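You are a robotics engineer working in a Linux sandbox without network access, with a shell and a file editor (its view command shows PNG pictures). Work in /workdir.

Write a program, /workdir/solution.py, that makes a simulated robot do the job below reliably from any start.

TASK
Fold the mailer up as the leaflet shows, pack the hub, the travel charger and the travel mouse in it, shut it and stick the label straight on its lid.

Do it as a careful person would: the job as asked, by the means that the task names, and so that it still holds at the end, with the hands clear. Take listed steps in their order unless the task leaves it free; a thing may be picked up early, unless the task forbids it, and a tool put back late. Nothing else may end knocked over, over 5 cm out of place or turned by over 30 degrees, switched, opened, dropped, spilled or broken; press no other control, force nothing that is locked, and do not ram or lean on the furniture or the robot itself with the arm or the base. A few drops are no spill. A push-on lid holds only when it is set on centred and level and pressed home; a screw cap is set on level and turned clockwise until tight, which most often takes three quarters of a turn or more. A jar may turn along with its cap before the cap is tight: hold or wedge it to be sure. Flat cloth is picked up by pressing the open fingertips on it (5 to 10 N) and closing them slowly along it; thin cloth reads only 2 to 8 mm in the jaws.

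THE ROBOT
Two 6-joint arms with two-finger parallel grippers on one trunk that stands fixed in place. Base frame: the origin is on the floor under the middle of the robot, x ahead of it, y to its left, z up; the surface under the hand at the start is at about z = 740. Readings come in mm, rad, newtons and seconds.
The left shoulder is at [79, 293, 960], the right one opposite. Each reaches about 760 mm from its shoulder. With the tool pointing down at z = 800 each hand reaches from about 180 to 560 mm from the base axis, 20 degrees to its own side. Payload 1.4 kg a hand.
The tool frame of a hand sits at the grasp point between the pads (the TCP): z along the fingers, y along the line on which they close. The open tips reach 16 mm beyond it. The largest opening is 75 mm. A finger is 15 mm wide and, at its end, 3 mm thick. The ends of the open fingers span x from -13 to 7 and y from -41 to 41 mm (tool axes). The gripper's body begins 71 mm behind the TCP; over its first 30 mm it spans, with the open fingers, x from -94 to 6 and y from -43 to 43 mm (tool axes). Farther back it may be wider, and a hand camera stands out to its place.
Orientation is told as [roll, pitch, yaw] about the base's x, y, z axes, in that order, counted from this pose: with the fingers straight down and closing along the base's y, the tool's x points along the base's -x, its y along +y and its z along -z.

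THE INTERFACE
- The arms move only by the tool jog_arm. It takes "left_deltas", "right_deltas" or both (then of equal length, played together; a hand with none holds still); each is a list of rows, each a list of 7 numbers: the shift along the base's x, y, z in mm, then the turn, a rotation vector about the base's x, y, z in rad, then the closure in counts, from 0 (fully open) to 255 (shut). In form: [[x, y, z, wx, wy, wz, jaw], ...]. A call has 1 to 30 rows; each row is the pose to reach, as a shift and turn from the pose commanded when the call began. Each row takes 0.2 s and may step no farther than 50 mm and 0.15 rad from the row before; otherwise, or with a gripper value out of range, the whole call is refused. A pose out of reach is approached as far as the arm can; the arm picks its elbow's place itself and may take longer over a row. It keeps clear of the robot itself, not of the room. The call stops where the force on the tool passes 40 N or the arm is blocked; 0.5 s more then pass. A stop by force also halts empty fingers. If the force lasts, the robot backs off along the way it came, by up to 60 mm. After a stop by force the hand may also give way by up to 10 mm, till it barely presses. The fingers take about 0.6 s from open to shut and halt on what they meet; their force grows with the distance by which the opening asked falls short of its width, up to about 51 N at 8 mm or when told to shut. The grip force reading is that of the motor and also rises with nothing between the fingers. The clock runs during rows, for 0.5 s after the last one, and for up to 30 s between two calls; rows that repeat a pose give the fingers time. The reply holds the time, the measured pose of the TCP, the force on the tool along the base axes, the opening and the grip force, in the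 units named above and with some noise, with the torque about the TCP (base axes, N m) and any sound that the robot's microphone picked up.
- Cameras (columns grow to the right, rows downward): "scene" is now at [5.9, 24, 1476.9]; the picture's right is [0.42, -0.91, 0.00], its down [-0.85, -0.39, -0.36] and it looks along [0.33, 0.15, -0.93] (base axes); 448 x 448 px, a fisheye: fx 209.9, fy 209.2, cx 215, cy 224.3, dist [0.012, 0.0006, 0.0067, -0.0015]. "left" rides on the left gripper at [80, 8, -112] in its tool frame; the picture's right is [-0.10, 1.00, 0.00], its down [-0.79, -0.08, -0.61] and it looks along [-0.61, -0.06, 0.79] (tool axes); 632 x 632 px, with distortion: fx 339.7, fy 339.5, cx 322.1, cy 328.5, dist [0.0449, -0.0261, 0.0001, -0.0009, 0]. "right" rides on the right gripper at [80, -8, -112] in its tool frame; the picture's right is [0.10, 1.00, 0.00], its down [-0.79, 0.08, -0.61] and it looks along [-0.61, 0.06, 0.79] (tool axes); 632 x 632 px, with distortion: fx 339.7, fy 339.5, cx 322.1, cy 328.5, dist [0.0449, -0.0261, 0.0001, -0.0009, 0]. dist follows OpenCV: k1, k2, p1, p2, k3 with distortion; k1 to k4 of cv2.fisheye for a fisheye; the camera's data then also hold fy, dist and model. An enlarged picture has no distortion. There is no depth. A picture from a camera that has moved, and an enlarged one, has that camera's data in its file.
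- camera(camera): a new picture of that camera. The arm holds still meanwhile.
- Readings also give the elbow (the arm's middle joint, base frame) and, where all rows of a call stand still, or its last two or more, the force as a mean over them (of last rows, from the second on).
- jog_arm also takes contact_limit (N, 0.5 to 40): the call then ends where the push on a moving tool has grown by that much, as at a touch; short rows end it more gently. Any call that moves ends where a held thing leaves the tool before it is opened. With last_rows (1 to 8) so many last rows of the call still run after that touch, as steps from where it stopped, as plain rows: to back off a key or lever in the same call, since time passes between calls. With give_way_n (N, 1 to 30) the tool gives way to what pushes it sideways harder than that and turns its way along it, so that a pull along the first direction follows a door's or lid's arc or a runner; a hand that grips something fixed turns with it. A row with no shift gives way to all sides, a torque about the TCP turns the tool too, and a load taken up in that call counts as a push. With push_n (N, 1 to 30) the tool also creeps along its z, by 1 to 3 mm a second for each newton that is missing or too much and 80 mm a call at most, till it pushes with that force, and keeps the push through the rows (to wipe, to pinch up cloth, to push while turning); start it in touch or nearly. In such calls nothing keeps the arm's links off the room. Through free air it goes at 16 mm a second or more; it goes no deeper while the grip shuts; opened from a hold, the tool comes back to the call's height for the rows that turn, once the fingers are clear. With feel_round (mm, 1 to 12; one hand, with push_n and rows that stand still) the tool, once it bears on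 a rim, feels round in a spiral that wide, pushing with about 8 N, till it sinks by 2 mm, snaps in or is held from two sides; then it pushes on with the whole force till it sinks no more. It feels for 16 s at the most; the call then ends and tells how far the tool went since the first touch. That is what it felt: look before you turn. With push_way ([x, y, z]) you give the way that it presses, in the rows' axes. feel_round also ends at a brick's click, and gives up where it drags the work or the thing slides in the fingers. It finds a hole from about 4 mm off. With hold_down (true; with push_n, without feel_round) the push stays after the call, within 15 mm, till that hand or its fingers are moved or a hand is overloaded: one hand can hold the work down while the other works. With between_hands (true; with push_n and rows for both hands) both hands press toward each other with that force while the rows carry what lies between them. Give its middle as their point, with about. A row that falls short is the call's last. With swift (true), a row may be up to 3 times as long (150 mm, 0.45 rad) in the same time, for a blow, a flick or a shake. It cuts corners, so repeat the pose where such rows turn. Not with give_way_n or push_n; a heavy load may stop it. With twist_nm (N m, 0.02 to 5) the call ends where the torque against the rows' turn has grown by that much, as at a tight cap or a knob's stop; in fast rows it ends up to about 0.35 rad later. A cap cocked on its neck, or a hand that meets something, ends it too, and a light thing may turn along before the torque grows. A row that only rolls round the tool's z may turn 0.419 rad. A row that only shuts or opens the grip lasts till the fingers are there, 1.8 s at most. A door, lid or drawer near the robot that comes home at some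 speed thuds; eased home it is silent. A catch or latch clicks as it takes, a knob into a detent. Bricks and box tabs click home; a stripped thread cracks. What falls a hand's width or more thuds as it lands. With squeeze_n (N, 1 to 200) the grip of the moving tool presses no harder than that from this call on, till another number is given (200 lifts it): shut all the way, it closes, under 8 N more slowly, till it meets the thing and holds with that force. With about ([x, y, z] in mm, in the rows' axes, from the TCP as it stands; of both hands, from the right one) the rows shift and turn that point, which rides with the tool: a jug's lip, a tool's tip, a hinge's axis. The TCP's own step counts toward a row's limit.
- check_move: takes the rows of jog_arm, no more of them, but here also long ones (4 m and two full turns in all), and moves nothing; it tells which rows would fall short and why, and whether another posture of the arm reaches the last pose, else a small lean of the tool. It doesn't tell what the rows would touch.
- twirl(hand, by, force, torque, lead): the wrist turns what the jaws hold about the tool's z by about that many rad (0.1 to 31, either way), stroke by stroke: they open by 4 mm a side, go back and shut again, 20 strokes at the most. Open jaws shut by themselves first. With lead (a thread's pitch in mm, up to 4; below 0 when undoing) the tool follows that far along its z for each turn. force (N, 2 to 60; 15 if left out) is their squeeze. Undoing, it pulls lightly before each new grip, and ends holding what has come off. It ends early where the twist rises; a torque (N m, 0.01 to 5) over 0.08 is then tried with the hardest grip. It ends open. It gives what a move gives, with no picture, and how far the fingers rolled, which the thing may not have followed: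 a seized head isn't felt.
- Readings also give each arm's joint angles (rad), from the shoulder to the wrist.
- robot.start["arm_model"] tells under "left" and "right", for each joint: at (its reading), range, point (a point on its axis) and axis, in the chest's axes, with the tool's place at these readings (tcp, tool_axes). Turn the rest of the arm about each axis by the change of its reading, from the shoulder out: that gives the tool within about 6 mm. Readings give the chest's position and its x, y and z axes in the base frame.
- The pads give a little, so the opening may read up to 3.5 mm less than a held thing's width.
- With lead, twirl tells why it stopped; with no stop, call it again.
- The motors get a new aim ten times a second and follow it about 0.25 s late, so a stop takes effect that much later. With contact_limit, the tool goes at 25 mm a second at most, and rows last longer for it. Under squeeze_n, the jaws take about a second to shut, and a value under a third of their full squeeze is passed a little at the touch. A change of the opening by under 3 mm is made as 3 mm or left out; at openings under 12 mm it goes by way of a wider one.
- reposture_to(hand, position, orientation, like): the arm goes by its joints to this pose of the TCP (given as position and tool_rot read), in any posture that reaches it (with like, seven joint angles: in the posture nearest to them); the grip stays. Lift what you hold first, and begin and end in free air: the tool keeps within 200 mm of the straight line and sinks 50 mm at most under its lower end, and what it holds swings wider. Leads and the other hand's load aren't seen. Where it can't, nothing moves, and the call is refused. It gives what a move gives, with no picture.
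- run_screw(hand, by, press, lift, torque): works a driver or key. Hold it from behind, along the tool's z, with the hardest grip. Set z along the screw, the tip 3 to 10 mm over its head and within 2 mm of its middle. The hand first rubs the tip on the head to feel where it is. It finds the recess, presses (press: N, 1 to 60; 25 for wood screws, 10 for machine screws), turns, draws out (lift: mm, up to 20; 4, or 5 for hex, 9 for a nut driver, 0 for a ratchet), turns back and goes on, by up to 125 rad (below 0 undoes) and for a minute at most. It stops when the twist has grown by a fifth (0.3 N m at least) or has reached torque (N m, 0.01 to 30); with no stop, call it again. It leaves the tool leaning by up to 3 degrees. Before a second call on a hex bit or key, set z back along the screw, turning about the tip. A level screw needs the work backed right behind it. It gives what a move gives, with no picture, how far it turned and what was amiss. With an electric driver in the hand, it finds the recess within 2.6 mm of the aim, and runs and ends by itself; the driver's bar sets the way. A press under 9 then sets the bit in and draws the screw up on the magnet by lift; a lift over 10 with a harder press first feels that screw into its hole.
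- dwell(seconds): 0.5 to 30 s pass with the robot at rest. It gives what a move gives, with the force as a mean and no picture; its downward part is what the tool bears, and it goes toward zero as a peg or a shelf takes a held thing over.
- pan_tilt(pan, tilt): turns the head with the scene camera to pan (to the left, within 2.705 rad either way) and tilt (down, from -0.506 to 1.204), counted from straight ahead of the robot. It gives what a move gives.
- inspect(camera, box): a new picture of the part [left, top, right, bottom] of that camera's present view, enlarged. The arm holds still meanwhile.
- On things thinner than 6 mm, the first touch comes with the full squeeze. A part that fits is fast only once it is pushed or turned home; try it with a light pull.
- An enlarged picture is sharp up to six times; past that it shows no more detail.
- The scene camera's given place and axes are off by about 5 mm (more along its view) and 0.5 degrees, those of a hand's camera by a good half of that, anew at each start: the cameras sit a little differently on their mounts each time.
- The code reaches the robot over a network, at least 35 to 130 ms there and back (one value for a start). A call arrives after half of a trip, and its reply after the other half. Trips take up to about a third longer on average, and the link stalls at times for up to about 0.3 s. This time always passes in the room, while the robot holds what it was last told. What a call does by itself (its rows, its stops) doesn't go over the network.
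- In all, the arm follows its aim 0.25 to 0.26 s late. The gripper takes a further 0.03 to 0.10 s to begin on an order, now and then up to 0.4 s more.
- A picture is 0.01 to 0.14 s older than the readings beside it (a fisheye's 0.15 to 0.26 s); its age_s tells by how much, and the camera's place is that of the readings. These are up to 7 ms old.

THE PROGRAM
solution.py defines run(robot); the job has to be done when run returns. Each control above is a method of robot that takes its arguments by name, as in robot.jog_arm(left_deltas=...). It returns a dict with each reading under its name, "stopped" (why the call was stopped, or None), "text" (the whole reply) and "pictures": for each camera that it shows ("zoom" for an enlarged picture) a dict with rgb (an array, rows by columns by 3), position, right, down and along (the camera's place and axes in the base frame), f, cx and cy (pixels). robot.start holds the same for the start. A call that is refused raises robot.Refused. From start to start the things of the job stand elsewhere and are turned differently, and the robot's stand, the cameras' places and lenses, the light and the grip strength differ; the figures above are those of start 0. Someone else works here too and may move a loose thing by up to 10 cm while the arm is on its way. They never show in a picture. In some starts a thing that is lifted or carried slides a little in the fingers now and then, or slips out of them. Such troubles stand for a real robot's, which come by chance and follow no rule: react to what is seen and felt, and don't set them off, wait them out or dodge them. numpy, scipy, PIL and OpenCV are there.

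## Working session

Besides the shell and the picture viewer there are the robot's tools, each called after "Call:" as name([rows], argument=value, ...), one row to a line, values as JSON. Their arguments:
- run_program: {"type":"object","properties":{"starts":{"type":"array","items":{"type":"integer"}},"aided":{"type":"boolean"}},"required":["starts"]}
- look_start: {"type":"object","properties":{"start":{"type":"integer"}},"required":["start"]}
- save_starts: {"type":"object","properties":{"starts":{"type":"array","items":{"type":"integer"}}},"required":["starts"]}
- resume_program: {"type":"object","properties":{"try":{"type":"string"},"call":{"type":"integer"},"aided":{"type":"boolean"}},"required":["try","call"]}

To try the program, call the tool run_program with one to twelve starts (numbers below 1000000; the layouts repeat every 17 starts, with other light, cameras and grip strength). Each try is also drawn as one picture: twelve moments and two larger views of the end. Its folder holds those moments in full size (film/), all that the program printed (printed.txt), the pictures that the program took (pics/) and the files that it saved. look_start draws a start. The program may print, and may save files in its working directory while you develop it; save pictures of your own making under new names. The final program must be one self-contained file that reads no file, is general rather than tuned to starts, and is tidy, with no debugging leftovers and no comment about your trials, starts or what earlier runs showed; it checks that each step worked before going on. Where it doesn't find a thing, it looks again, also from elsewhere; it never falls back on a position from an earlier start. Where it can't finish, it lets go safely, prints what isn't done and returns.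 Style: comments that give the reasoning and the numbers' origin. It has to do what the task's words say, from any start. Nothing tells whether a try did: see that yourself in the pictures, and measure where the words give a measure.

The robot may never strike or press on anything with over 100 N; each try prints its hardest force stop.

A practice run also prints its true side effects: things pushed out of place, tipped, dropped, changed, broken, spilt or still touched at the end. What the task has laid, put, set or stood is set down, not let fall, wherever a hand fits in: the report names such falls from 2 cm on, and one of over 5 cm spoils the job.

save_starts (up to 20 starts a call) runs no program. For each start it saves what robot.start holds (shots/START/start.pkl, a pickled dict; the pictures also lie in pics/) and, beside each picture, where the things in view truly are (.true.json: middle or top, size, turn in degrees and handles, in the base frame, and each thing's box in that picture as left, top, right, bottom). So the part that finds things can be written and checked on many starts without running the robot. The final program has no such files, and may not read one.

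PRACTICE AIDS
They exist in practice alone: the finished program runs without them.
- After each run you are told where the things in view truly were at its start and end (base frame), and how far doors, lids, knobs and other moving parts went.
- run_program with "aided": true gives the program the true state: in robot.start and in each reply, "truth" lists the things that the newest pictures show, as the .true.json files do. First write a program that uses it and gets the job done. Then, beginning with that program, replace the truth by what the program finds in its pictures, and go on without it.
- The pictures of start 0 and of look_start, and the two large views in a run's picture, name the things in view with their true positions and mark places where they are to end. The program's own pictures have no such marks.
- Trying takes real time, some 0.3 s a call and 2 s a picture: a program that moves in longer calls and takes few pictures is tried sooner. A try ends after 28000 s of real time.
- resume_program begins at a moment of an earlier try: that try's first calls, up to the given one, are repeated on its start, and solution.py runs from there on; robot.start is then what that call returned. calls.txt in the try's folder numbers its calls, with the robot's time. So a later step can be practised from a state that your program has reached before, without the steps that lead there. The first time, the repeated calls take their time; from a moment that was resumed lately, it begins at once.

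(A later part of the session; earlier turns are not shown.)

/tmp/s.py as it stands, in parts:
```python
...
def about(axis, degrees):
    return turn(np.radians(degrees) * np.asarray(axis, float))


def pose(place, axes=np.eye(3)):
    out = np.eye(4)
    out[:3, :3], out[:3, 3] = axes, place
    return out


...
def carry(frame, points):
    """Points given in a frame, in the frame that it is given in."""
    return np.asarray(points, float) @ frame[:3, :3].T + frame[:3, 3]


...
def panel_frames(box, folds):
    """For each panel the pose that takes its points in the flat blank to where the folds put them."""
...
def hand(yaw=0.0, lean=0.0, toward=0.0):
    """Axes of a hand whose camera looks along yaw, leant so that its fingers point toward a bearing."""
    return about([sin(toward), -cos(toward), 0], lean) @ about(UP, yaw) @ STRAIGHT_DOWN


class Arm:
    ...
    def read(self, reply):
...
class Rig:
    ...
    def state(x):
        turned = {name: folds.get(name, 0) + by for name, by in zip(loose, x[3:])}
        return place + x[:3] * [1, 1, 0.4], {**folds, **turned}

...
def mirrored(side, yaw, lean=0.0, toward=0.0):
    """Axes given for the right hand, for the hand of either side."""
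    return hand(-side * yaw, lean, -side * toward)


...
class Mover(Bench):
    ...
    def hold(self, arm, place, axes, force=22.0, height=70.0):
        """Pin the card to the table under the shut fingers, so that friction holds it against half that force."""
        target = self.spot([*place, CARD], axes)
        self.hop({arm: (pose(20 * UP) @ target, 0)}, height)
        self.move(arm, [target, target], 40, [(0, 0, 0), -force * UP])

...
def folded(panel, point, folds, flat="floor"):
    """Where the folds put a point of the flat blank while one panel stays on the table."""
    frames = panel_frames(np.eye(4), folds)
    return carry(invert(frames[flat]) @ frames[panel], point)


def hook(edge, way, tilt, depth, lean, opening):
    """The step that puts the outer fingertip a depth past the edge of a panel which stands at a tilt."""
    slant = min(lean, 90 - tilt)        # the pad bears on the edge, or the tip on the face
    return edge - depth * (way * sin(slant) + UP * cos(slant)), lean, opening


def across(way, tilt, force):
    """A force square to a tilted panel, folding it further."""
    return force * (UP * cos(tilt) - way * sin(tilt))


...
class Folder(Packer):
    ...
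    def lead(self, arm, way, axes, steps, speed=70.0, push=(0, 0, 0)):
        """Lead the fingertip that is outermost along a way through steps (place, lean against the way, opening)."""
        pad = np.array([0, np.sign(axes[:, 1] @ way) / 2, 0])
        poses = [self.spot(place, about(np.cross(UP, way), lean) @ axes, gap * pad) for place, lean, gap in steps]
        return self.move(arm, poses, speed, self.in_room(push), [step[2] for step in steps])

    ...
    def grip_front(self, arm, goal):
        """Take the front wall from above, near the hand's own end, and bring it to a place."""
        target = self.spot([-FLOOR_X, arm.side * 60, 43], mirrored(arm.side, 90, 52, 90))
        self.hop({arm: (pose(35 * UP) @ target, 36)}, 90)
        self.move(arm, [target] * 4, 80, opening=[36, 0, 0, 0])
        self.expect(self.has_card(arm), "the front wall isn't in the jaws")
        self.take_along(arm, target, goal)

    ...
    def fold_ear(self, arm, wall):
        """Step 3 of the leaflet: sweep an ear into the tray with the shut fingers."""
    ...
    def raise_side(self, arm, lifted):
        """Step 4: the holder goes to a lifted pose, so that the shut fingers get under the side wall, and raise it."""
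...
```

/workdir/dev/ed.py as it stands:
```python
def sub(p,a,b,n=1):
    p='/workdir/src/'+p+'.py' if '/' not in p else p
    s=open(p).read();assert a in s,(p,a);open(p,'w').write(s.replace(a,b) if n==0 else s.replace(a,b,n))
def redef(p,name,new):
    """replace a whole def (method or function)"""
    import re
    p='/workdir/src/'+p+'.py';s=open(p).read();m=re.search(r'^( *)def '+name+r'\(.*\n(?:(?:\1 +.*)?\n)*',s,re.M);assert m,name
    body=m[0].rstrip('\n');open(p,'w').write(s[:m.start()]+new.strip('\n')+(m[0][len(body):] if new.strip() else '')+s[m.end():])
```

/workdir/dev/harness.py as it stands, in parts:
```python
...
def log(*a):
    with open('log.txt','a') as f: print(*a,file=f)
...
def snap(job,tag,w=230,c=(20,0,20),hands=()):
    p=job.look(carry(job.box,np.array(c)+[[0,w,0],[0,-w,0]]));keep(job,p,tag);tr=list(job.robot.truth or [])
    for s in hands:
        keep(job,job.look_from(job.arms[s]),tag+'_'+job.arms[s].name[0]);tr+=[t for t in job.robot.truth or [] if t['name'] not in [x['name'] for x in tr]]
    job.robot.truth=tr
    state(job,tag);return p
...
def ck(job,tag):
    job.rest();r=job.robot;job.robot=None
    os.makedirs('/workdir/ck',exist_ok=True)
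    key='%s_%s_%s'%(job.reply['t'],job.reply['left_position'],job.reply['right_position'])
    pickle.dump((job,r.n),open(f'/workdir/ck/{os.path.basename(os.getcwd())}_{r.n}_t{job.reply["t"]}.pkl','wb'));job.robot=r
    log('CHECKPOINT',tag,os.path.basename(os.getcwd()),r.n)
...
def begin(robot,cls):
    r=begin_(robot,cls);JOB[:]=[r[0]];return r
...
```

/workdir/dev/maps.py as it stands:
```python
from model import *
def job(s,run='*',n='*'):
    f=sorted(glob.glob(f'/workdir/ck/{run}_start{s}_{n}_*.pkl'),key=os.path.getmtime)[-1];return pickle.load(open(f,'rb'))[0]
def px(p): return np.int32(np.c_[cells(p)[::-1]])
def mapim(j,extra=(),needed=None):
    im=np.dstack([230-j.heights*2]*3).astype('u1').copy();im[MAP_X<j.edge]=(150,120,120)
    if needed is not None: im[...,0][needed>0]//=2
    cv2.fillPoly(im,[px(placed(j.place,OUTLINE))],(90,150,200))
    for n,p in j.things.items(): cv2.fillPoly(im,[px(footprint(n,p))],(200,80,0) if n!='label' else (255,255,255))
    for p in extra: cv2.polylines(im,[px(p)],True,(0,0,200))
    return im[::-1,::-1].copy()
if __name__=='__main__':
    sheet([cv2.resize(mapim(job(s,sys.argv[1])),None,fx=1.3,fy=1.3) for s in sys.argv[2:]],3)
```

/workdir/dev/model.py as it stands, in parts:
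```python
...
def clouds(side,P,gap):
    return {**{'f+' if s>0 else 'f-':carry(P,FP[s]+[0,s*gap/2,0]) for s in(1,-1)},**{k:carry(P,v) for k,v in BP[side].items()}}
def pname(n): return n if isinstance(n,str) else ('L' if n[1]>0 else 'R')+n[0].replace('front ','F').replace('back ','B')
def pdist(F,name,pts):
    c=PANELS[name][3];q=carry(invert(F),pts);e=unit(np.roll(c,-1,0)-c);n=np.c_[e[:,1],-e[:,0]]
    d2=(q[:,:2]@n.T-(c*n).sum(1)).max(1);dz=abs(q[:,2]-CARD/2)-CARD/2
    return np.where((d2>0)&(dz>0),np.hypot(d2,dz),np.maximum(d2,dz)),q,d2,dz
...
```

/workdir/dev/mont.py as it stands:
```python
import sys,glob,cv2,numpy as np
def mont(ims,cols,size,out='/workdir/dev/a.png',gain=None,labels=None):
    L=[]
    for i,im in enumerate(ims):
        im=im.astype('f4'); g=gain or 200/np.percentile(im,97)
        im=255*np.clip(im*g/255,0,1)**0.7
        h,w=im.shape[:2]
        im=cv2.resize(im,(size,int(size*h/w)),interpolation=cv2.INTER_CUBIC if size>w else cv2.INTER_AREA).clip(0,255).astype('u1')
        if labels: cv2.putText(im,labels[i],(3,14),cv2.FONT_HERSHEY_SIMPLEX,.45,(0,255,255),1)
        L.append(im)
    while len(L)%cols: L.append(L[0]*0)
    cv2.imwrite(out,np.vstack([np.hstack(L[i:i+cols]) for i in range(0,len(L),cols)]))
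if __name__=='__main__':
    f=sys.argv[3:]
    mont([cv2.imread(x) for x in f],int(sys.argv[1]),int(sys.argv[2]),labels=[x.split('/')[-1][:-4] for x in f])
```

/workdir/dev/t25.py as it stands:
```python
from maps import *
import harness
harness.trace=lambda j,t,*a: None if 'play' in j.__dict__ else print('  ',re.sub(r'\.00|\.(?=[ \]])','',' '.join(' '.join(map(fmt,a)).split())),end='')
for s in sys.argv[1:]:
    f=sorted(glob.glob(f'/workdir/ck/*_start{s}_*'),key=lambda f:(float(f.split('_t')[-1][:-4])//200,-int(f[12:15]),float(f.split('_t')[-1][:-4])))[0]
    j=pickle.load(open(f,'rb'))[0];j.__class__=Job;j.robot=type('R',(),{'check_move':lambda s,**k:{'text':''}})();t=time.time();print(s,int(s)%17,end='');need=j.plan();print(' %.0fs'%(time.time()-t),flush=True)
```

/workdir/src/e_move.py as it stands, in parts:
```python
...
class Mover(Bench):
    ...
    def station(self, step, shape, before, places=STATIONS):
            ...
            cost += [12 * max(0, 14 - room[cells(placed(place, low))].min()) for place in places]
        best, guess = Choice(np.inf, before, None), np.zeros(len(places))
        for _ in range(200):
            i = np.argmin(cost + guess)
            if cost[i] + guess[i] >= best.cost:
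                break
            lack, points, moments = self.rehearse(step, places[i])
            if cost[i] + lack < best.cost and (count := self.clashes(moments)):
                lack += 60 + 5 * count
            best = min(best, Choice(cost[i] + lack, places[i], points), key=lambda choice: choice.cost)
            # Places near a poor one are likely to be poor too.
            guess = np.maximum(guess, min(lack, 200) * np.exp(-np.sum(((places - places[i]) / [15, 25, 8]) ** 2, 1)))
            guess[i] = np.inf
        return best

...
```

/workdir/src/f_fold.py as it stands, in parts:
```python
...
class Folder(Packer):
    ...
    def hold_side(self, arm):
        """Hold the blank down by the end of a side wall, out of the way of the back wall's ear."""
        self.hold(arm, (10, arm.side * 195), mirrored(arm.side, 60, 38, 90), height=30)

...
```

```bash
cd /workdir; cat src/c_arm.py
```

```text
# ---------------------------------------------------------------- the arms

JOINTS = [0, 1, 3, 4, 5, 6]         # the third of the seven readings is no joint
STRAIGHT_DOWN = np.diag([-1.0, 1.0, -1.0])
TIP = pose([0, 0, 16])              # poses of a hand are those of the point between its fingers' ends
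FULL_OPENING = 75.0
# Joint angles with the hand high up and outside the head camera's view of the table.
PARKED = np.array([-0.55, -0.05, 1.75, 1.40, 1.57, -0.5])
# N m for each rad that a joint lags behind its command, from pressing on the table.
STIFFNESS = np.array([300.0, 280.0, 250.0, 22.0, 15.0, 10.0])

# An arm's errors: the pose of its foot (6 numbers), the zero of each joint (6), the seat of its
# camera (6) and the sag of each joint (6, rad per N m). USUAL and SPREAD are what is expected.
FOOT, ZERO, SEAT, SAG = (slice(i, i + 6) for i in range(0, 24, 6))
USUAL = np.r_[np.zeros(18), 0, 0.001, 0.0003, 0.007, 0.007, 0]
SPREAD = np.r_[15, 15, 10, 0.02, 0.02, 1e-6, 0.02, 0.02, 0.02, 0.06, 0.06, 0.06,
               3, 3, 4, 0.006, 0.006, 0.006, 1e-6, 0.0005, 0.0007, 0.002, 0.002, 1e-6]
PLAY = np.array([1.5, 0.5, 0.25, 0.3, 0.55, 0.4]) / 1000    # half the backlash of each gear
LINK_KG = np.array([1.47, 0.98, 0.47, 0.4, 0.6])            # rough; the sag is fitted against them


def hand(yaw=0.0, lean=0.0, toward=0.0):
    """Axes of a hand whose camera looks along yaw, leant so that its fingers point toward a bearing."""
    return about([sin(toward), -cos(toward), 0], lean) @ about(UP, yaw) @ STRAIGHT_DOWN


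class Arm:
    """The model of one arm: where its fingertips truly are, and what to command to get them somewhere."""

    def __init__(self, start, side):
        self.side, self.name = side, "left" if side == LEFT else "right"
        model = start["arm_model"][self.name]
        chest = pose(start["chest position"], np.transpose(start["chest axes"]))
        self.zero = np.array(model["at"])[JOINTS]
        self.low, self.high = np.array(model["range"])[JOINTS].T + [[0.02], [-0.02]]
        self.points = carry(chest, np.array(model["point"])[JOINTS])
        self.axes = unit(np.array(model["axis"])[JOINTS] @ chest[:3, :3].T)
        self.tool = chest @ pose(model["tcp"], Rotation.from_matrix(np.transpose(model["tool_axes"])).as_matrix())
        self.errors = USUAL.copy()
        self.sightings = []
        self.finger_ends = []
        self.opening = FULL_OPENING
        self.read(start)
        self.mount = invert(self.reading) @ Picture(start["pictures"][self.name]).told
        self.goal = self.joints.copy()      # where the joints are meant to be ...
        self.push = np.zeros(3)             # ... the force meant for the fingertips there ...
        self.command = self.reading         # ... and the pose of the TCP that was asked for that
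        self.trim = np.zeros(3)             # added to each command, for what the tool rests off it
        self.slack = np.zeros(6)            # how far each link trails its motor within the backlash
        self.give = 45.0                    # the miss (13 degrees) up to which a pose is taken less turned than asked

    def read(self, reply):
        turned = Rotation.from_euler("xyz", reply[self.name + "_tool_rot"]).as_matrix()
        self.reading = pose(reply[self.name + "_position"], turned @ STRAIGHT_DOWN)
        self.gap = reply[self.name + "_opening"]
        self.force = np.array(reply.get(self.name + "_mean force", reply[self.name + "_ft_force"]))
        # The pose is read more finely than the joints are, so the joints are worked out from it.
        coarse = np.array(reply[self.name + "_joint angles"])[JOINTS]
        self.joints = self.solve(self.reading, coarse, lambda q: self.chain(q)[0], limited=False)[0]

    def chain(self, joints):
        """The TCP's pose as it would be read, and a point on and the direction of each joint's axis."""
        axes, place = np.eye(3), np.zeros(3)
        points, ways = np.empty((6, 3)), np.empty((6, 3))
        for i in range(6):
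            points[i], ways[i] = axes @ self.points[i] + place, axes @ self.axes[i]
            axes = axes @ turn(self.axes[i] * (joints[i] - self.zero[i]))
            place = points[i] - axes @ self.points[i]
        return pose(place, axes) @ self.tool, points, ways

    def weight(self, joints):
        """The torque of the arm's own weight on each joint."""
        tool, points, ways = self.chain(joints)
        middles = np.r_[(points[1:4] + points[2:5]) / 2, points[5:], [carry(tool, [-44, 0, -90])]]
        mass = np.cumsum(LINK_KG[::-1])[::-1, None]
        lever = np.cumsum((middles * LINK_KG[:, None])[::-1], 0)[::-1] - mass * points[1:]
        return np.r_[0, 0.00981 * (lever[:, 0] * ways[1:, 1] - lever[:, 1] * ways[1:, 0])]

    def tip_at(self, joints, errors=None):
        """Where the fingertips truly are when the joints read so."""
        errors = self.errors if errors is None else errors
        foot = pose(self.points[0]) @ nudge(errors[FOOT]) @ pose(-self.points[0])
        return foot @ self.chain(joints + errors[ZERO] + errors[SAG] * self.weight(joints))[0] @ TIP

    def camera_seat(self, errors=None):
        """The pose of the hand's camera, from the fingertips."""
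        return invert(TIP) @ self.mount @ nudge((self.errors if errors is None else errors)[SEAT])

    @property
    def tip(self):
        return self.tip_at(self.joints - self.slack)

    @property
    def aim(self):
        return self.tip_at(self.goal)

    def solve(self, target, joints, forward=None, limited=True):
        """Joint angles near the given ones for a pose, and by how much (mm) they miss it."""
        forward = forward or self.tip_at
        for _ in range(40):
            now = forward(joints)
            # A turn is weighed by the 200 mm from the wrist to the fingers.
            miss = np.r_[target[:3, 3] - now[:3, 3], 200 * turn_vector(target[:3, :3] @ now[:3, :3].T)]
            if miss @ miss < 0.002:
                break
            tool, points, ways = self.chain(joints)
            slopes = np.c_[np.cross(ways, tool[:3, 3] - points), 200 * ways]
            step = np.linalg.solve(slopes @ slopes.T + 25 * np.eye(6), slopes @ miss)
            joints = joints + step * min(1, 0.4 / (abs(step).max() + 1e-9))
            if limited:
                joints = np.clip(joints, self.low, self.high)
        return joints, np.linalg.norm(miss)

    def reach(self, target, joints):
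        """The same for a move: where the pose lies a little past a joint's limit, at least its place is kept."""
        joints, miss = self.solve(target, joints)
        for _ in range(2):
            if 1 < miss < self.give:
                joints, miss = self.solve(pose(target[:3, 3], self.tip_at(joints)[:3, :3]), joints)
        return joints, miss

    def posture(self, target):
        """Joint angles for a pose with the elbow up and the wrist unflipped, or None if out of reach."""
        way = target[:2, 3] - self.points[0, :2]
        seed = np.array([-self.side * np.arctan2(way[1], way[0]), 0.6, 1.6, 0.8, 1.57, 0.0])
        joints, miss = self.reach(target, seed)
        return joints if miss < 1 else None

    def leeway(self, joints):
        """How far the joint nearest to a limit is from it."""
        return np.minimum(joints - self.low, self.high - joints).min()

    def asked(self, joints, push):
        """The pose to command so that the soft joints press with that force where they are stopped."""
        tool, points, ways = self.chain(joints)
        torques = np.cross(ways, (tool @ TIP)[:3, 3] - points) @ push / 1000
        return pose(self.trim) @ self.chain(np.clip(joints + torques / STIFFNESS, self.low, self.high))[0]

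    def row(self, to, opening):
        """The row of jog_arm for a pose of the TCP and an opening."""
        swing = turn_vector(to[:3, :3] @ self.command[:3, :3].T)
        return np.r_[(to - self.command)[:3, 3], swing, np.clip(255 * (1 - opening / FULL_OPENING), 0, 255)].tolist()

    # A plan is a list of steps (joints, push, opening), one for each 0.2 s.

    def along(self, poses, speed=100.0, push=(0, 0, 0), opening=None):
        """Plan straight lines through the poses at a speed (mm/s); push and opening may be one for each."""
        pushes = np.broadcast_to(np.asarray(push, float), (len(poses), 3))
        openings = np.broadcast_to(self.opening if opening is None else opening, len(poses))
        plan, joints, last = [], self.goal, (self.aim, self.push, self.opening)
        for now in zip(poses, pushes, openings):
            far, wide = apart(last[0], now[0])
            # A push grows by 3 N a step at most, so that it doesn't come as a blow.
            count = int(np.ceil(max(max(far, 200 * wide) / (0.2 * speed), np.linalg.norm(now[1] - last[1]) / 3, 1)))
            for share in np.arange(1, count + 1) / count:
                joints, miss = self.reach(blend(last[0], now[0], share), joints)
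                if miss > 6:
                    raise Stuck(f"the {self.name} hand can't reach {np.round(now[0][:3, 3])}")
                plan.append((joints, last[1] + share * (now[1] - last[1]), last[2] + share * (now[2] - last[2])))
            last = now
        return plan

    def swing(self, joints, opening=None):
        """Plan a move through free air by the joints."""
        if joints is None:
            raise Stuck(f"a place is out of the {self.name} hand's reach")
        count = int(np.ceil(abs(joints - self.goal).max() / 0.12)) + 1
        opening = self.opening if opening is None else opening
        return [(self.goal + (joints - self.goal) * i / count, np.zeros(3), opening) for i in range(1, count + 1)]


def shorten(steps):
    """Divide steps {arm: (pose, opening)} so that none is longer than a row may be: 50 mm and 0.15 rad."""
    out, last = [], {arm: arm.command for arm in steps[0]}
    for step in steps:
        parts = int(max(max(np.divide(apart(last[arm], step[arm][0]), (48, 0.145))) for arm in step)) + 1
        out += [{arm: (blend(last[arm], to, (k + 1) / parts), opening) for arm, (to, opening) in step.items()}
                for k in range(parts)]
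        last = {arm: step[arm][0] for arm in step}
    return out


def harmless(stopped, heard):
    """Whether a move may go on, given why its last call was stopped and the text of all its calls."""
    if not stopped:
        # A push is asked for as a pose beyond the work, so it may fall a little short without harm.
        misses = [float(miss) for miss in re.findall(r"short by ([\d.]+) mm", heard)]
        return len(misses) < 20 and max(misses, default=0) < 25
    if "left the tool" in stopped:      # card that gives way between the jaws is taken for a dropped thing
        return heard.count("left the tool") < 9
    # Card that lands on its edge makes the force peak for a moment. What is truly in the way stops the hand again.
    return "passed its limit" in stopped and heard.count("passed its limit") < 2


class Rig:
    """The robot, with the errors of its arms and cameras taken out."""

    def __init__(self, robot):
        self.robot = robot
        self.arms = {side: Arm(robot.start, side) for side in SIDES}
        self.reply = robot.start
        self.head = None                # the head camera's whole picture; the head then stays put

    def note(self, reply):
        self.reply = reply
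        for arm in self.arms.values():
            arm.read(reply)
        return reply

    def anchor(self, arm):
        """Command the pose that the arm is in, as rows count from the command. Returns what was heard meanwhile."""
        turned = Rotation.from_matrix(arm.reading[:3, :3] @ STRAIGHT_DOWN).as_euler("xyz")
        arm.command = arm.reading
        try:
            return self.note(self.robot.reposture_to(hand=arm.name, position=arm.command[:3, 3].tolist(),
                                                     orientation=turned.tolist(),
                                                     like=self.reply[arm.name + "_joint angles"]))["text"]
        except self.robot.Refused:
            return ""                   # the reading is within a millimetre or two of the command

    def play(self, plans, **options):
        """Run the plans {arm: plan} together. Returns what was heard meanwhile."""
        plans = {arm: plans.get(arm, [(arm.goal, arm.push, arm.opening)]) for arm in self.arms.values()}
        steps = [{} for _ in range(max(len(plan) for plan in plans.values()))]
        for arm, plan in plans.items():
            for i, step in enumerate(steps):
                joints, arm.push, arm.opening = plan[min(i, len(plan) - 1)]
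                arm.slack, arm.goal = np.clip(arm.slack + joints - arm.goal, -PLAY, PLAY), joints
                step[arm] = arm.asked(joints, arm.push), arm.opening
        heard = ""
        while steps:
            steps = shorten(steps)
            reply = self.note(self.robot.jog_arm(
                **{arm.name + "_deltas": [arm.row(*step[arm]) for step in steps[:30]] for arm in plans}, **options))
            heard, stopped = heard + reply["text"], reply["stopped"]
            # A call ends with the row in which it is stopped or falls short.
            row = re.search(r"(?:stopped in|as the arm can:) row (\d+)", reply["text"])
            done = int(row[1]) if row else len(steps[:30])
            for arm in plans:
                arm.command = steps[done - 1][arm][0]
                if stopped or arm.name + " hand out of reach" in reply["text"]:
                    heard += self.anchor(arm)
            if not harmless(stopped, heard):
                for arm in plans:
                    arm.goal, arm.push = arm.joints.copy(), np.zeros(3)
                raise Stuck(f"a move ended early ({(stopped or 'out of reach').split(' (the')[0]})")
            steps = steps[done - bool(stopped):]
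        return heard

    def move(self, arm, poses, speed=100.0, push=(0, 0, 0), opening=None, **options):
        return self.play({arm: arm.along(poses, speed, push, opening)}, **options)

    def settle(self, *arms):
        """In free air, take out what the hands have come to rest off their aims."""
        for _ in range(2):
            off = {arm: arm.aim[:3, 3] - arm.tip[:3, 3] for arm in arms}
            arms = [arm for arm in arms if np.linalg.norm(off[arm]) > 1.2]
            for arm in arms:
                arm.trim = np.clip(arm.trim + 0.8 * off[arm], -12, 12)
            if arms:
                self.play({arm: arm.along([arm.aim]) * 2 for arm in arms})

    def rest(self, seconds=0.5):
        self.note(self.robot.dwell(seconds=seconds))

    def aim_head(self, pan=0.0, tilt=1.1):
        self.note(self.robot.pan_tilt(pan=pan, tilt=tilt))
        self.rest()
        self.head = Picture(self.robot.camera(camera="scene")["pictures"]["scene"])

    def look(self, points):
        """An enlarged picture from the head that takes in the points."""
        at = self.head.pixels(points)
        size = self.head.rgb.shape[0]
        half = min(max(np.ptp(at, axis=0).max() / 2 + 2, 20), size / 2)
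        middle = np.clip((at.min(0) + at.max(0)) / 2, half, size - half)
        box = [int(v) for v in np.r_[middle - half, middle + half].round()]
        return Picture(self.robot.inspect(camera="scene", box=box)["pictures"]["zoom"], self.head.frame)

    def look_from(self, arm):
        data = self.robot.camera(camera=arm.name)["pictures"][arm.name]
        return Picture(data, arm.tip @ arm.camera_seat())
```

```bash
cd /workdir/dev; python - <<'E'
s=open('t25.py').read()
if 'give' not in s:
    s=s.replace("j.__class__=Job;","j.__class__=Job;[setattr(a,'give',45.) for a in j.arms.values()];")
    open('t25.py','w').write(s)
s=open('oracle.py').read()
if 'give' not in s:
    s=s.replace("j.__class__=Job;","j.__class__=Job;[setattr(a,'give',45.) for a in j.arms.values()];")
    open('oracle.py','w').write(s)
E
export OMP_NUM_THREADS=1
(timeout 560 python t25.py 119 103 104 105 106 107 108 109 110 > /tmp/pa.txt 2>&1 &
timeout 560 python t25.py 111 112 113 114 115 116 117 118 > /tmp/pb.txt 2>&1; wait); cat /tmp/pa.txt /tmp/pb.txt
```

```text
119 0   -1 -1 (234,[232.5 -10 0 ]) (50,[355 -10 0]) (11,[355 -10 0]) (0,[355 -10 0]) (0,[355 -10 0]) 11s
103 1   1 -1 (148,[289.5 -10 0 ]) (84,[375 -10 5]) (34,[375 -10 5]) (34,[375 -10 5]) (34,[375 -10 5]) 90s
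104 2   -1 1 (235,[231.5 -10 0 ]) (65,[355 -10 -5]) (15,[355 -10 -5]) (23,[355 -10 -5]) (80,[355 -10 10]) 29s
105 3   -1 1 (211,[247.5 -10 0 ]) (78,[355 0 -5]) (84,[365 0 -5]) (100,[355 30 10]) (50,[355 -10 0]) 94s
106 4   1 -1 (147,[290.5 -10 0 ]) (68,[355 0 -5]) (202,[385 120 0]) (50,[355 -10 0]) (0,[355 -10 0]) 85s
107 5   -1 -1 (240,[228.5 -10 0 ]) (253,[335 90 -5]) (209,[345 -90 -5]) (50,[355 -10 0]) (0,[355 -10 0]) 48s
108 6   -1 -1 (162,[281.5 -30 0 ]) (84,[355 -40 -5]) (46,[355 -40 -5]) (146,[395 -10 -25]) (79,[345 10 5]) 48s
109 7   1 -1 (153,[286.5 -10 0 ]) (50,[355 -10 0]) (13,[355 -10 0]) (108,[375 -50 -10]) (50,[355 -10 0]) 9s
110 8   -1 -1 (228,[236.5 -10 0 ]) (65,[355 -10 -5]) (119,[365 50 10]) (65,[355 -10 -5]) (15,[355 -10 -5]) 54s
111 9   -1 -1 (213,[246.5 -10 0 ]) (87,[365 20 5]) (39,[365 20 5]) (95,[365 -50 -5]) (50,[355 -10 0]) 28s
112 10   -1 -1 (96,[324.5 -10 0 ]) (50,[355 -10 0]) (6,[355 -10 0]) (77,[345 -10 0]) (15,[345 -10 0]) 10s
113 11   1 -1 (144,[292.5 -10 0 ]) (60,[355 -20 0]) (66,[355 -20 0]) (117,[355 -60 -15]) (77,[355 -10 0]) 13s
114 12   -1 -1 (581,[203 0 0]) (73,[365 -20 -5]) (23,[365 -20 -5]) (79,[365 -30 -5]) (50,[355 -10 0]) 63s
115 13   1 1 (145,[291.5 -10 0 ]) (92,[375 20 0]) (42,[375 20 0]) (50,[355 -10 0]) (0,[355 -10 0]) 26s
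116 14   -1 -1 (221,[241.5 -30 0 ]) (70,[355 -30 0]) (20,[355 -30 0]) (117,[375 -10 -20]) (70,[355 -30 0]) 11s
117 15   -1 1 (226,[237.5 -10 0 ]) (65,[355 -10 -5]) (15,[355 -10 -5]) (80,[355 -10 10]) (30,[355 -10 10]) 54s
118 16   1 -1 (69,[342.5 -10 0 ]) (50,[355 -10 0]) (44,[355 -10 0]) (60,[355 -20 0]) (80,[355 20 0]) 12s
```

```bash
cd /workdir/dev; cat > p1.py <<'E'
from ed import *
sub('f_fold',"self.hold(arm, (10, arm.side * 195), mirrored(arm.side, 60, 38, 90), height=30)","self.hold(arm, (10, arm.side * 198), mirrored(arm.side, 45, 34, 90), height=30)")
sub('e_move',"lack += 60 + 5 * count","lack += 100 + 15 * count")
E
python p1.py
export OMP_NUM_THREADS=1
(timeout 560 python t25.py 119 103 104 105 106 107 108 109 110 > /tmp/pa2.txt 2>&1 &
timeout 560 python t25.py 111 112 113 114 115 116 117 118 > /tmp/pb2.txt 2>&1; wait); cat /tmp/pa2.txt /tmp/pb2.txt | cut -c1-85
```

```text
119 0   -1 -1 (234,[232.5 -10 0 ]) (50,[355 -10 0]) (11,[355 -10 0]) (0,[355 -10 0]) 
103 1   1 -1 (148,[289.5 -10 0 ]) (84,[375 -10 5]) (34,[375 -10 5]) (34,[375 -10 5]) 
104 2   -1 -1 (235,[231.5 -10 0 ]) (50,[355 -10 0]) (0,[355 -10 0]) (65,[355 -10 -5])
105 3   -1 1 (211,[247.5 -10 0 ]) (50,[355 -10 0]) (84,[365 0 -5]) (100,[355 30 10]) 
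106 4   1 -1 (147,[290.5 -10 0 ]) (68,[355 0 -5]) (202,[385 120 0]) (50,[355 -10 0]) 
107 5   -1 -1 (240,[228.5 -10 0 ]) (123,[345 60 5]) (209,[345 -90 -5]) (50,[355 -10 0
108 6   -1 -1 (162,[281.5 -30 0 ]) (84,[355 -40 -5]) (46,[355 -40 -5]) (146,[395 -10 
109 7   -1 -1 (153,[286.5 -10 0 ]) (50,[355 -10 0]) (13,[355 -10 0]) (108,[375 -50 -1
110 8   -1 1 (228,[236.5 -10 0 ]) (60,[355 0 0]) (99,[385 10 0]) (112,[345 50 0]) (50
111 9   -1 -1 (213,[246.5 -10 0 ]) (86,[375 10 0]) (37,[375 10 0]) (95,[365 -50 -5]) 
112 10   -1 -1 (96,[324.5 -10 0 ]) (50,[355 -10 0]) (6,[355 -10 0]) (77,[345 -10 0]) 
113 11   1 -1 (144,[292.5 -10 0 ]) (60,[355 -20 0]) (66,[355 -20 0]) (117,[355 -60 -1
114 12   -1 -1 (581,[203 0 0]) (73,[365 -20 -5]) (23,[365 -20 -5]) (79,[365 -30 -5]) 
115 13   1 1 (145,[291.5 -10 0 ]) (92,[375 20 0]) (42,[375 20 0]) (50,[355 -10 0]) (0
116 14   -1 -1 (221,[241.5 -30 0 ]) (70,[355 -30 0]) (20,[355 -30 0]) (117,[375 -10 -
117 15   -1 -1 (226,[237.5 -10 0 ]) (50,[355 -10 0]) (2,[355 -10 0]) (65,[355 -10 -5]
118 16   1 -1 (69,[342.5 -10 0 ]) (50,[355 -10 0]) (44,[355 -10 0]) (60,[355 -20 0]) 
```

```bash
cd /workdir; grep -n "CHECKPOINT" runs/105_start114/log.txt; awk '/CHECKPOINT.* 4|stage4/{f=1} f' runs/105_start114/log.txt | head -5 >/dev/null; grep -n -E "raised|roll|squeezed|lifted|down" runs/105_start114/log.txt | cut -c1-260 | head -30; sed -n 120,200p dev/harness.py; cat dev/aid.py | head -30
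```

```text
6:CHECKPOINT finding the things 105_start114 56
18:CHECKPOINT making room 105_start114 213
31:CHECKPOINT opening the blank 105_start114 275
46:CHECKPOINT the front and back walls 105_start114 324
63:CHECKPOINT the first side wall 105_start114 365
54:[347] lifted: box 363,-19,767 h-5 TILT 5 B=71 Lw=-2 lid=7
55:[350] raised: box 364,-15,741 h-6 B=86 F~87 Lw=-2 RBe=88 RFe=88 Ri=6 Ro=80 Rt=7 Rw=-1
56:[351] roll: box 364,-14,741 h-6 B=86 F~87 Lw=-2 RBe=90 RFe=90 Ri=45 Ro=90 Rt=99 Rw=-1 | r off [ 1.5  4.6 -0.5] F [-1 -2  2] g37.5
58:[357] squeezed: box 364,-14,742 h-5 B=86 F~87 Lw=-2 RBe=90 RFe=90 Ri=113 Ro=90 Rt=67 Rw=-1 | r off [ 0.7  2.7 -0.4] F [0 0 4] g15.1
60:[358] down: box 364,-14,741 h-5 B=86 F~87 Lw=-2 RBe=90 RFe=90 Ri=101 Ro=90 Rt=80 Rw=-1 | r off [ 0.   2.4 -1.7] F [-2 -4 12] g23.8
70:[384] lifted: box 362,-23,756 h-5 TILT 4 B~88 F=90 RBe=90 RFe=90 Ri=99 Ro=90 Rt=80 Rw=-1
71:[387] raised: box 365,-25,741 h-5 F=90 LFe=94 Li=6 Lo=81 Lt=7 Lw=-1 RFe=90 Ri=99 Ro=90 Rt=80
72:[388] roll: box 365,-25,741 h-5 B~89 F=90 LBe=90 LFe=94 Li=14 Lo=90 Lt=27 RFe=90 Ri=99 Ro=90 Rt=80 | l off [-4.1  4.5  4.5] F [-1  5  1] g39.2
73:[393] squeezed: box 377,-35,742 h3 TILT 1 B=88 F=90 LBe=89 LFe=91 Li=9 Lo=88 Lt=27 Lw=-1 Rt=80 lid=5 | l off [-0.7 -0.3  5.3] F [ 0 -1  4] g33.6
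74:[394] down: box 378,-33,746 h4 TILT 5 B=88 F=90 LBe=89 LFe=89 Li=7 Lo=87 Lt=53 Lw=-1 Rt=80 lid=3 | l off [-4.8 -3.2  3.1] F [ 0 -1  9] g33.9
75:[396] squeezed: box 377,-34,742 h3 TILT 1 B=88 F=90 LBe=89 LFe=89 Li=4 Lo=86 Lt=34 Lw=-1 Rt=80 lid=5 | l off [-0.9  2.4  5. ] F [-1  2  1] g33.6
76:[397] down: box 379,-31,747 h5 TILT 6 B=88 F=90 LBe=89 LFe=89 Li=4 Lo=85 Lt=62 Lw=-1 Rt=80 lid=3 | l off [-6.7 -2.2  0.6] F [ 1  0 12] g34.2
77:[399] squeezed: box 379,-35,743 h4 TILT 1 B=88 F=90 LBe=89 LFe=89 Li=3 Lo=84 Lt=39 Lw=-1 Rt=80 lid=5 | l off [-1.3  1.9  4.7] F [-1  3  2] g33.6
78:[400] down: box 381,-32,747 h6 TILT 5 B=88 F=90 LBe=89 LFe=89 Li=3 Lo=84 Lt=64 Lw=-1 Rt=80 lid=3 | l off [-7.  -3.   0.1] F [ 1 -1 17] g33.9
def trace(job,tag,*args):
    if "play" in job.__dict__: return
    arms=[a for a in args if isinstance(a,Arm)];pics=[a for a in args if isinstance(a,Picture)];rest=[a for a in args if not isinstance(a,(Arm,Picture))]
    for p in pics: keep(job,p,tag.replace(' ','_'))
    n=job.robot.n
    if tag=='gauged': return align(job)
    if tag=='seek': return log(f'[{n}] seek',args[0],fmt(args[1]),err(job,args[0],args[1][1]))
    if tag=='sight': return log(f'[{n}] sight',*map(fmt,rest),err(job,rest[0],None if rest[2] is None else job.things[rest[0]]+rest[2]))
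    if tag=='survey': return log(f'[{n}] survey',job.place,err(job,'mailer',job.place),fmt(rest[1]),*[f'{pn(k)}:{job.folds[k]:.0f}' for k in rest[0]],'|',truth(job))
    if tag in('label','slip'):
        T={t['name']:t for t in job.robot.truth or []};e=''
        if 'label' in T and 'mailer' in T: m,l=T['mailer'],T['label'];e=f"true {about(UP,-m['yaw']-90)@(np.array(l['centre'])-m['centre'])} {wrap(l['yaw']-m['yaw'])}"
        return log(f'[{n}] label',*map(fmt,rest),e)
    if tag in('lag','dragged','note'): return log(f'[{n}]',tag,*map(fmt,rest))
    if tag in SNAP or tag=='trouble' or '*' in SNAP:
        tr=[]
        for nm,p in [('',job.look(carry(job.box,np.array([20,0,20])+[[0,260,0],[0,-260,0]])))]:
            keep(job,p,tag.replace(' ','_'));tr=list(job.robot.truth or [])
        for a in arms:
            keep(job,job.look_from(a),tag.replace(' ','_')+'_'+a.name[0]);tr+=[t for t in job.robot.truth or [] if t['name'] not in [x['name'] for x in tr]]
        job.robot.truth=tr
    state(job,' '.join([tag]+list(map(fmt,rest))),*arms)
def go(robot,upto=99,snap=(),cls=None):
    SNAP.clear();SNAP.update(snap)
    j,fresh=begin(robot,cls or Job)
    for i,(n,f) in enumerate(j.steps()):
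        if getattr(j,'stage',0)<=i<=upto:
            log(f'--- {i} {n} [{j.robot.n}] t={j.robot.t}');(j.insist(f,TRIES[0]) if i>0 else f());j.stage=i+1;ck(j,n)
    return j
from harness import *
import harness
```

```bash
cd /workdir; cat > solution.py <<'E'
import sys;sys.path.insert(0,'/workdir/dev')
from aid import *
TRIES[0]=1
@safe
def run(robot):
    j,fresh=begin(robot,Job)
    side=-j.first
    arm,holder=j.arms[side],j.arms[-side]
    j.grip_front(holder,j.stations.second_side)
    j.fold_ear(arm,'front');j.fold_ear(arm,'back')
    j.raise_side(arm, pose(14 * UP) @ holder.aim)
    ck(j,'raised')
    axes=hand(0,25);out=PANELS['outer',side][2]
    def face(tilt):
        folds = {("outer", side): 90, ("rim", side): tilt / 2 - 45, ("inner", side): tilt / 2 - 45}
        return folded(("inner", side), [-8, side * 207, -1], folds)
    steps = [(120, 44, 40), (140, 43, 60), (160, 40, 60), (185, 30, 56), (210, 14, 48), (228, 0, 40), (238, -12, 38)]
    for tilt,lean,opening in steps:
        j.lead(arm,-out,axes,[(face(tilt),-lean,opening)],80,[across(out, tilt, 2.5) * [1, tilt < 180, 1]])
        snap(j,f'roll{tilt}',w=120,c=(0,side*80,50),hands=SIDES);state(j,f'roll{tilt}',arm)
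E
```

```text
(no output)
```

Call:
resume_program(try="105_start114", call=365, aided=true)

```text
start 114: the program ran to its end; ended at 642 s after 51 calls; force stops 0; side effects: kit box front is still touched; kit box left side is still touched; kit box left inner is still touched; picture: runs/106_start114/film.png
truly, at the start (base frame, mm): mailer middle [415.0, -124.0, 741.0], turned -105.0 degrees; hub middle [381.0, 288.0, 748.0], turned -59.0 degrees; mailer inside top [419.0, -125.0, 743.0], turned -105.0 degrees; travel charger middle [250.0, -357.0, 751.0], turned 58.0 degrees; travel mouse middle [288.0, 62.0, 752.0], turned 178.0 degrees; label middle [432.0, -462.0, 815.0], turned -102.0 degrees; mailer right inner wall middle [365.0, -313.0, 741.0], turned to 0.0 degrees (shut 90.0, open 0.0); mailer right wall top middle [373.0, -283.0, 741.0], turned to 0.0 degrees (shut 90.0, open 0.0); mailer right outer wall middle [382.0, -252.0, 741.0], turned to -0.0 degrees (shut 90.0, open 0.0); mailer right front ear middle [303.0, -224.0, 741.0], turned to -0.0 degrees (shut 90.0, open 0.0); mailer left front ear middle [366.0, 18.0, 741.0], turned to -0.0 degrees (shut 90.0, open 0.0); mailer front wall middle [333.0, -103.0, 741.0], turned to 0.0 degrees (shut 90.0, open 0.0); mailer right back ear middle [464.0, -267.0, 741.0], turned to 0.0 degrees (shut 90.0, open 0.0); mailer left outer wall middle [449.0, 3.0, 741.0], turned to -0.0 degrees (shut 90.0, open 0.0); label feeder middle [469.0, -469.0, 777.0], turned -102.0 degrees; mailer left wall top middle [457.0, 34.0, 741.0], turned to 0.0 degrees (shut 90.0, open 0.0)
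truly, at the end (base frame, mm): mailer middle [364.0, -26.0, 741.0], turned -95.0 degrees; mailer inside top [368.0, -26.0, 743.0], turned -95.0 degrees; travel charger middle [253.0, -375.0, 751.0], turned 28.0 degrees; travel mouse middle [467.0, 333.0, 752.0], turned -125.0 degrees; mailer left wall top middle [374.0, 74.0, 798.0], turned to 99.2 degrees (shut 90.0, open 0.0); mailer left inner wall middle [371.0, 51.0, 777.0], turned to 36.5 degrees (shut 90.0, open 0.0); mailer left front ear middle [342.0, 76.0, 769.0], turned to 92.6 degrees (shut 90.0, open 0.0); mailer left outer wall middle [374.0, 77.0, 770.0], turned to 90.2 degrees (shut 90.0, open 0.0); mailer right wall top middle [355.0, -125.0, 799.0], turned to 79.9 degrees (shut 90.0, open 0.0); mailer right inner wall middle [355.0, -122.0, 772.0], turned to 99.3 degrees (shut 90.0, open 0.0); mailer right outer wall middle [355.0, -129.0, 770.0], turned to 89.6 degrees (shut 90.0, open 0.0); mailer front wall middle [308.0, -20.0, 770.0], turned to 90.0 degrees (shut 90.0, open 0.0); mailer left lid wing middle [428.0, 82.0, 854.0], turned to -1.3 degrees (shut 90.0, open 0.0); mailer back wall middle [421.0, -31.0, 770.0], turned to 88.9 degrees (shut 90.0, open 0.0); mailer lid middle [417.0, -31.0, 853.0], turned to 5.7 degrees (shut 90.0, open 0.0); mailer right lid wing middle [407.0, -143.0, 854.0], turned to -1.2 degrees (shut 90.0, open 0.0)
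truly, parts that move: mailer right inner wall turns from 90 (shut) to 0 (open) degrees: 0 at the start, 0 to 112.6 on the way, 99.3 at the end; mailer right wall top turns from 90 (shut) to 0 (open) degrees: 0 at the start, -0.2 to 99 on the way, 79.9 at the end; mailer right outer wall turns from 90 (shut) to 0 (open) degrees: -0 at the start, -0 to 90.5 on the way, 89.6 at the end; mailer right front ear turns from 90 (shut) to 0 (open) degrees: -0 at the start, -35.8 to 144.3 on the way, 89.5 at the end; mailer left front ear turns from 90 (shut) to 0 (open) degrees: -0 at the start, -16.4 to 158.6 on the way, 92.6 at the end; mailer front wall turns from 90 (shut) to 0 (open) degrees: 0 at the start, -4 to 150.5 on the way, 90 at the end; mailer right back ear turns from 90 (shut) to 0 (open) degrees: 0 at the start, -1.1 to 143.7 on the way, 89.5 at the end; mailer left outer wall turns from 90 (shut) to 0 (open) degrees: -0 at the start, -0 to 90.5 on the way, 90.2 at the end
```

```bash
cd /workdir; grep -E "roll|raised" runs/106_start114/log.txt | grep -E "\||raised" | sed -E 's/R[A-Za-z]+=[-0-9]+ //g' | cut -c1-220; python dev/mont.py 4 400 runs/106_start114/snaps/*roll???.png runs/106_start114/snaps/*roll160_l.png
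```

```text
[387] raised: box 364,-25,741 h-5 F=90 LFe=93 Li=6 Lo=80 Lt=7 Lw=-1 Rt=80
CHECKPOINT raised 106_start114 388
[392] roll120: box 364,-25,741 h-5 F=90 LFe=93 Li=12 Lo=90 Lt=14 Lw=-1 | l off [-4.  -0.9  5.6] F [-1  2  2] g40.0
[396] roll140: box 364,-26,741 h-5 F=90 LFe=93 Li=14 Lo=90 Lt=28 Lw=-1 | l off [-3.2 -1.6  5.9] F [0 1 3] g60.2
[400] roll160: box 364,-26,741 h-5 F=90 LFe=93 Li=14 Lo=90 Lt=46 Lw=-1 | l off [-3.  -1.3  4.6] F [-1  2  2] g60.2
[404] roll185: box 364,-26,741 h-5 F=90 LFe=93 Li=13 Lo=90 Lt=69 Lw=-1 | l off [-2.9 -1.5  4.6] F [-1  0  1] g57.1
[408] roll210: box 364,-26,741 h-5 F=90 LFe=93 Li=11 Lo=90 Lt=96 Lw=-1 | l off [-2.6 -1.7  4. ] F [-1  0  1] g47.6
[412] roll228: box 364,-26,741 h-5 F=90 LFe=93 Li=25 Lo=90 Lt=99 Lw=-1 | l off [-1.  -4.   4.9] F [ 1 -2  2] g39.2
[416] roll238: box 364,-26,741 h-5 B~89 F=90 LFe=93 Li=36 Lo=90 Lt=99 | l off [-1.1 -4.6  4.1] F [-2  1  3] g39.2
```

View /workdir/dev/a.png

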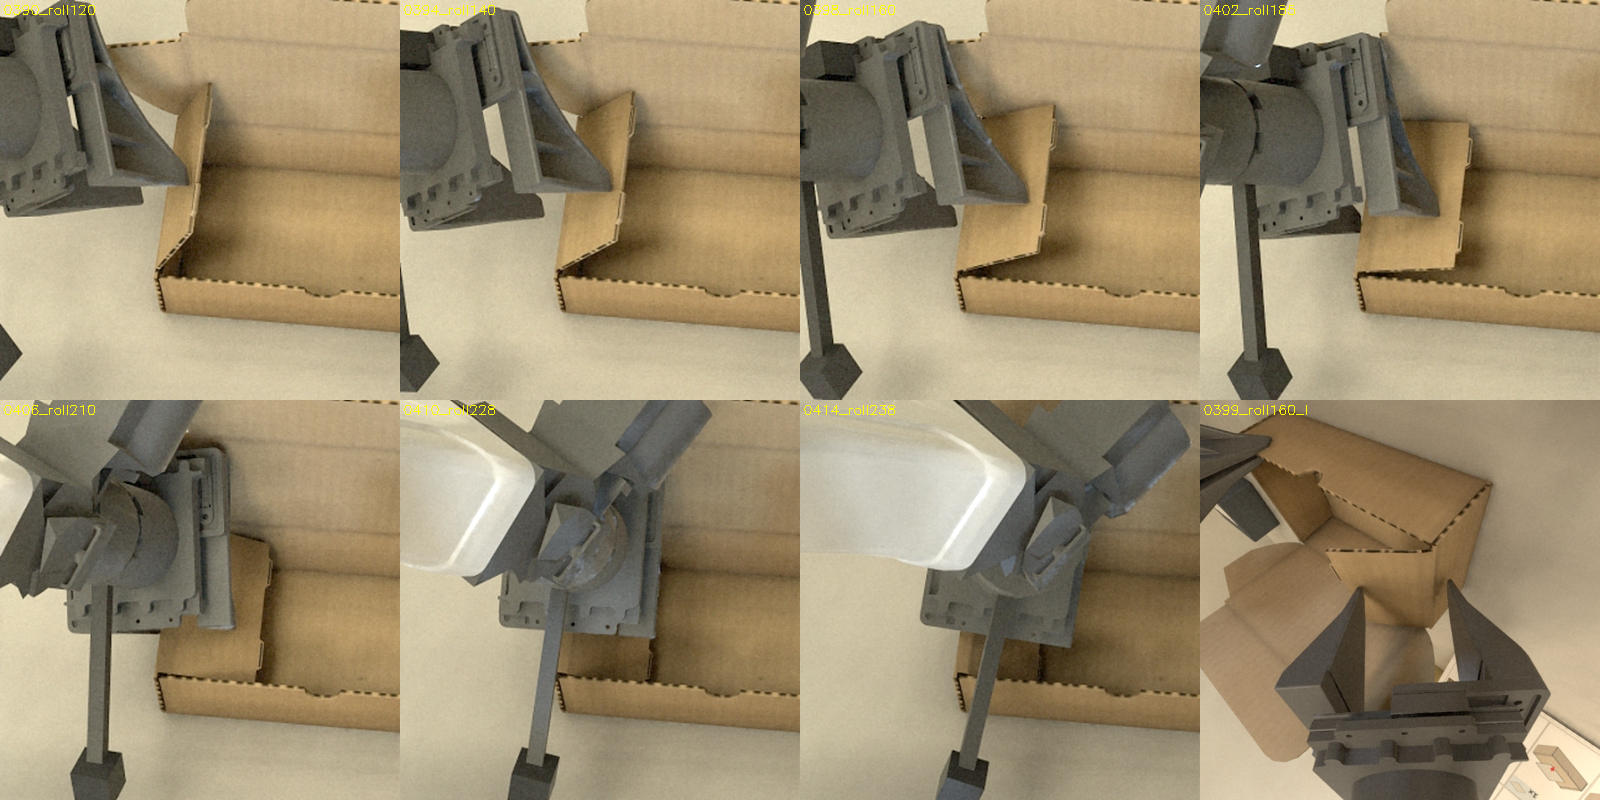

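```bash
cd /workdir; python - <<'E'
import glob,re,numpy as np
R={'l':[],'r':[]}
for f in sorted(glob.glob('runs/09[08]_*/log.txt')+glob.glob('runs/10[25]_*/log.txt')):
    for l in open(f):
        m=re.search(r'\] roll: .*\| ([lr]) off \[(.*?)\]',l)
        if m:
            S=m[1].upper();g=lambda k:float((re.search(' '+S+k+r'=(-?\d+)',l) or [0,'nan'])[1])
            R[m[1]].append([*map(float,m[2].split()),g('o'),g('t'),g('i')])
np.set_printoptions(precision=1,suppress=True,linewidth=200)
for k,v in R.items():
    v=np.array(v);print(k,len(v));print(np.nanpercentile(v,[0,10,50,90,100],axis=0))
E
cd dev; cat > t71.py <<'E'
from model import *
side=1;out=PANELS['outer',side][2];axes=hand(0,25)
def face(tilt,r):
    folds = {("outer", side): 90, ("rim", side): tilt / 2 - 45, ("inner", side): tilt / 2 - 45}
    return folded(("inner", side), [-8, side * r, -1], folds)
for steps in ([(120, 44, 40,207), (140, 43, 60,207), (160, 40, 60,207), (185, 30, 56,207), (210, 14, 48,207), (228, 0, 40,207), (238, -12, 38,207)],
 [(120, 44, 36,201), (140, 43, 54,201), (160, 40, 53,201), (185, 30, 50,202), (210, 14, 45,204), (228, 0, 39,206), (238, -12, 38,207)]):
  for tilt,lean,o,r in steps:
    A=about(np.cross(UP,-out),-lean)@axes;pad=np.array([0,np.sign(axes[:,1]@-out)/2,0]);P=pose(face(tilt,r)-A@(o*pad),A)
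    C=clouds(side,P,o);fr=panel_frames(np.eye(4),{'back':89,'front':90,'lid':6})
    print(tilt,face(tilt,r),carry(P,-o*pad),{pname(n):min((round(pdist(fr[n],n,p)[0].min()),k) for k,p in C.items()) for n in ('lid',('wing',side))})
  print()
def behind(outer):
    give = min(outer / 3, 10)
    folds = {("outer", side): outer, ("rim", side): give, ("inner", side): give}
    end = folded(("inner", side), [-12, side * SIDE_END, 0], folds)
    return hook(end, out, outer + 2 * give, 18, 30, 0)[0] + 2 * out,end
print([behind(o) for o in (20,35,50,65,80)])
E
python t71.py
```

```text
l 42
[[ -9.7  -4.   -2.   88.   27.   14. ]
 [ -0.7  -3.7  -1.4  89.   96.2  42. ]
 [  0.6  -2.3   0.2  90.   99.   45. ]
 [  1.7  -1.    3.2  90.   99.   49. ]
 [  6.4   4.5   4.5  90.  100.   92. ]]
r 41
[[ -1.3   0.6  -1.9  88.   35.   34. ]
 [ -0.5   1.6  -1.3  89.   98.   42. ]
 [  1.1   3.2   0.   90.   99.   45. ]
 [  2.    4.6   2.8  90.   99.   47.2]
 [  3.7   6.6   4.8  90.  100.   54. ]]
120 [ -8.   83.6 100.8] [ -8.  112.3  73. ] {'lid': (34, 'f-'), 'Lwing': (21, 'f-')}
140 [-8.  71.3 92.2] [ -8.  115.2  51.2] {'lid': (23, 'f-'), 'Lwing': (13, 'f-')}
160 [-8.  62.6 80. ] [ -8.  108.6  41.4] {'lid': (13, 'f-'), 'Lwing': (4, 'f-')}
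185 [-8.  58.2 62.1] [ -8.  106.7  34.1] {'lid': (-1, 'f-'), 'Lwing': (-1, 'f-')}
210 [-8.  61.5 44.1] [ -8.  108.   32.5] {'lid': (0, 'f-'), 'Lwing': (2, 'f+')}
228 [-8.  68.2 32.9] [ -8.  108.2  32.9] {'lid': (1, 'f-'), 'Lwing': (1, 'f+')}
238 [-8.  73.3 27.8] [ -8.  110.5  35.7] {'lid': (1, 'f+'), 'Lwing': (1, 'f+')}

120 [-8.  86.6 95.6] [ -8.  112.5  70.6] {'lid': (37, 'f-'), 'Lwing': (18, 'f-')}
140 [-8.  75.9 88.3] [ -8.  115.4  51.5] {'lid': (27, 'f-'), 'Lwing': (11, 'f-')}
160 [-8.  68.2 77.9] [ -8.  108.8  43.9] {'lid': (18, 'f-'), 'Lwing': (4, 'f-')}
185 [-8.  63.2 62.5] [ -8.  106.5  37.5] {'lid': (0, 'f-'), 'Lwing': (-1, 'f-')}
210 [-8.  64.1 45.6] [ -8.  107.7  34.7] {'lid': (0, 'f-'), 'Lwing': (1, 'f+')}
228 [-8.  68.9 33.7] [ -8.  107.9  33.7] {'lid': (1, 'f-'), 'Lwing': (1, 'f+')}
238 [-8.  73.3 27.8] [ -8.  110.5  35.7] {'lid': (1, 'f+'), 'Lwing': (1, 'f+')}

[(array([-12. , 202.7,  37.5]), array([-12. , 209.7,  53.1])), (array([-12. , 180.5,  67.7]), array([-12. , 187.5,  83.3])), (array([-12. , 159.3,  85.4]), array([-12. , 163.5, 102.3])), (array([-12. , 135.7,  96.6]), array([-12. , 135.3, 114.5])), (array([-12. , 110.1, 101.2]), array([-12. , 104.9, 118.9]))]
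```

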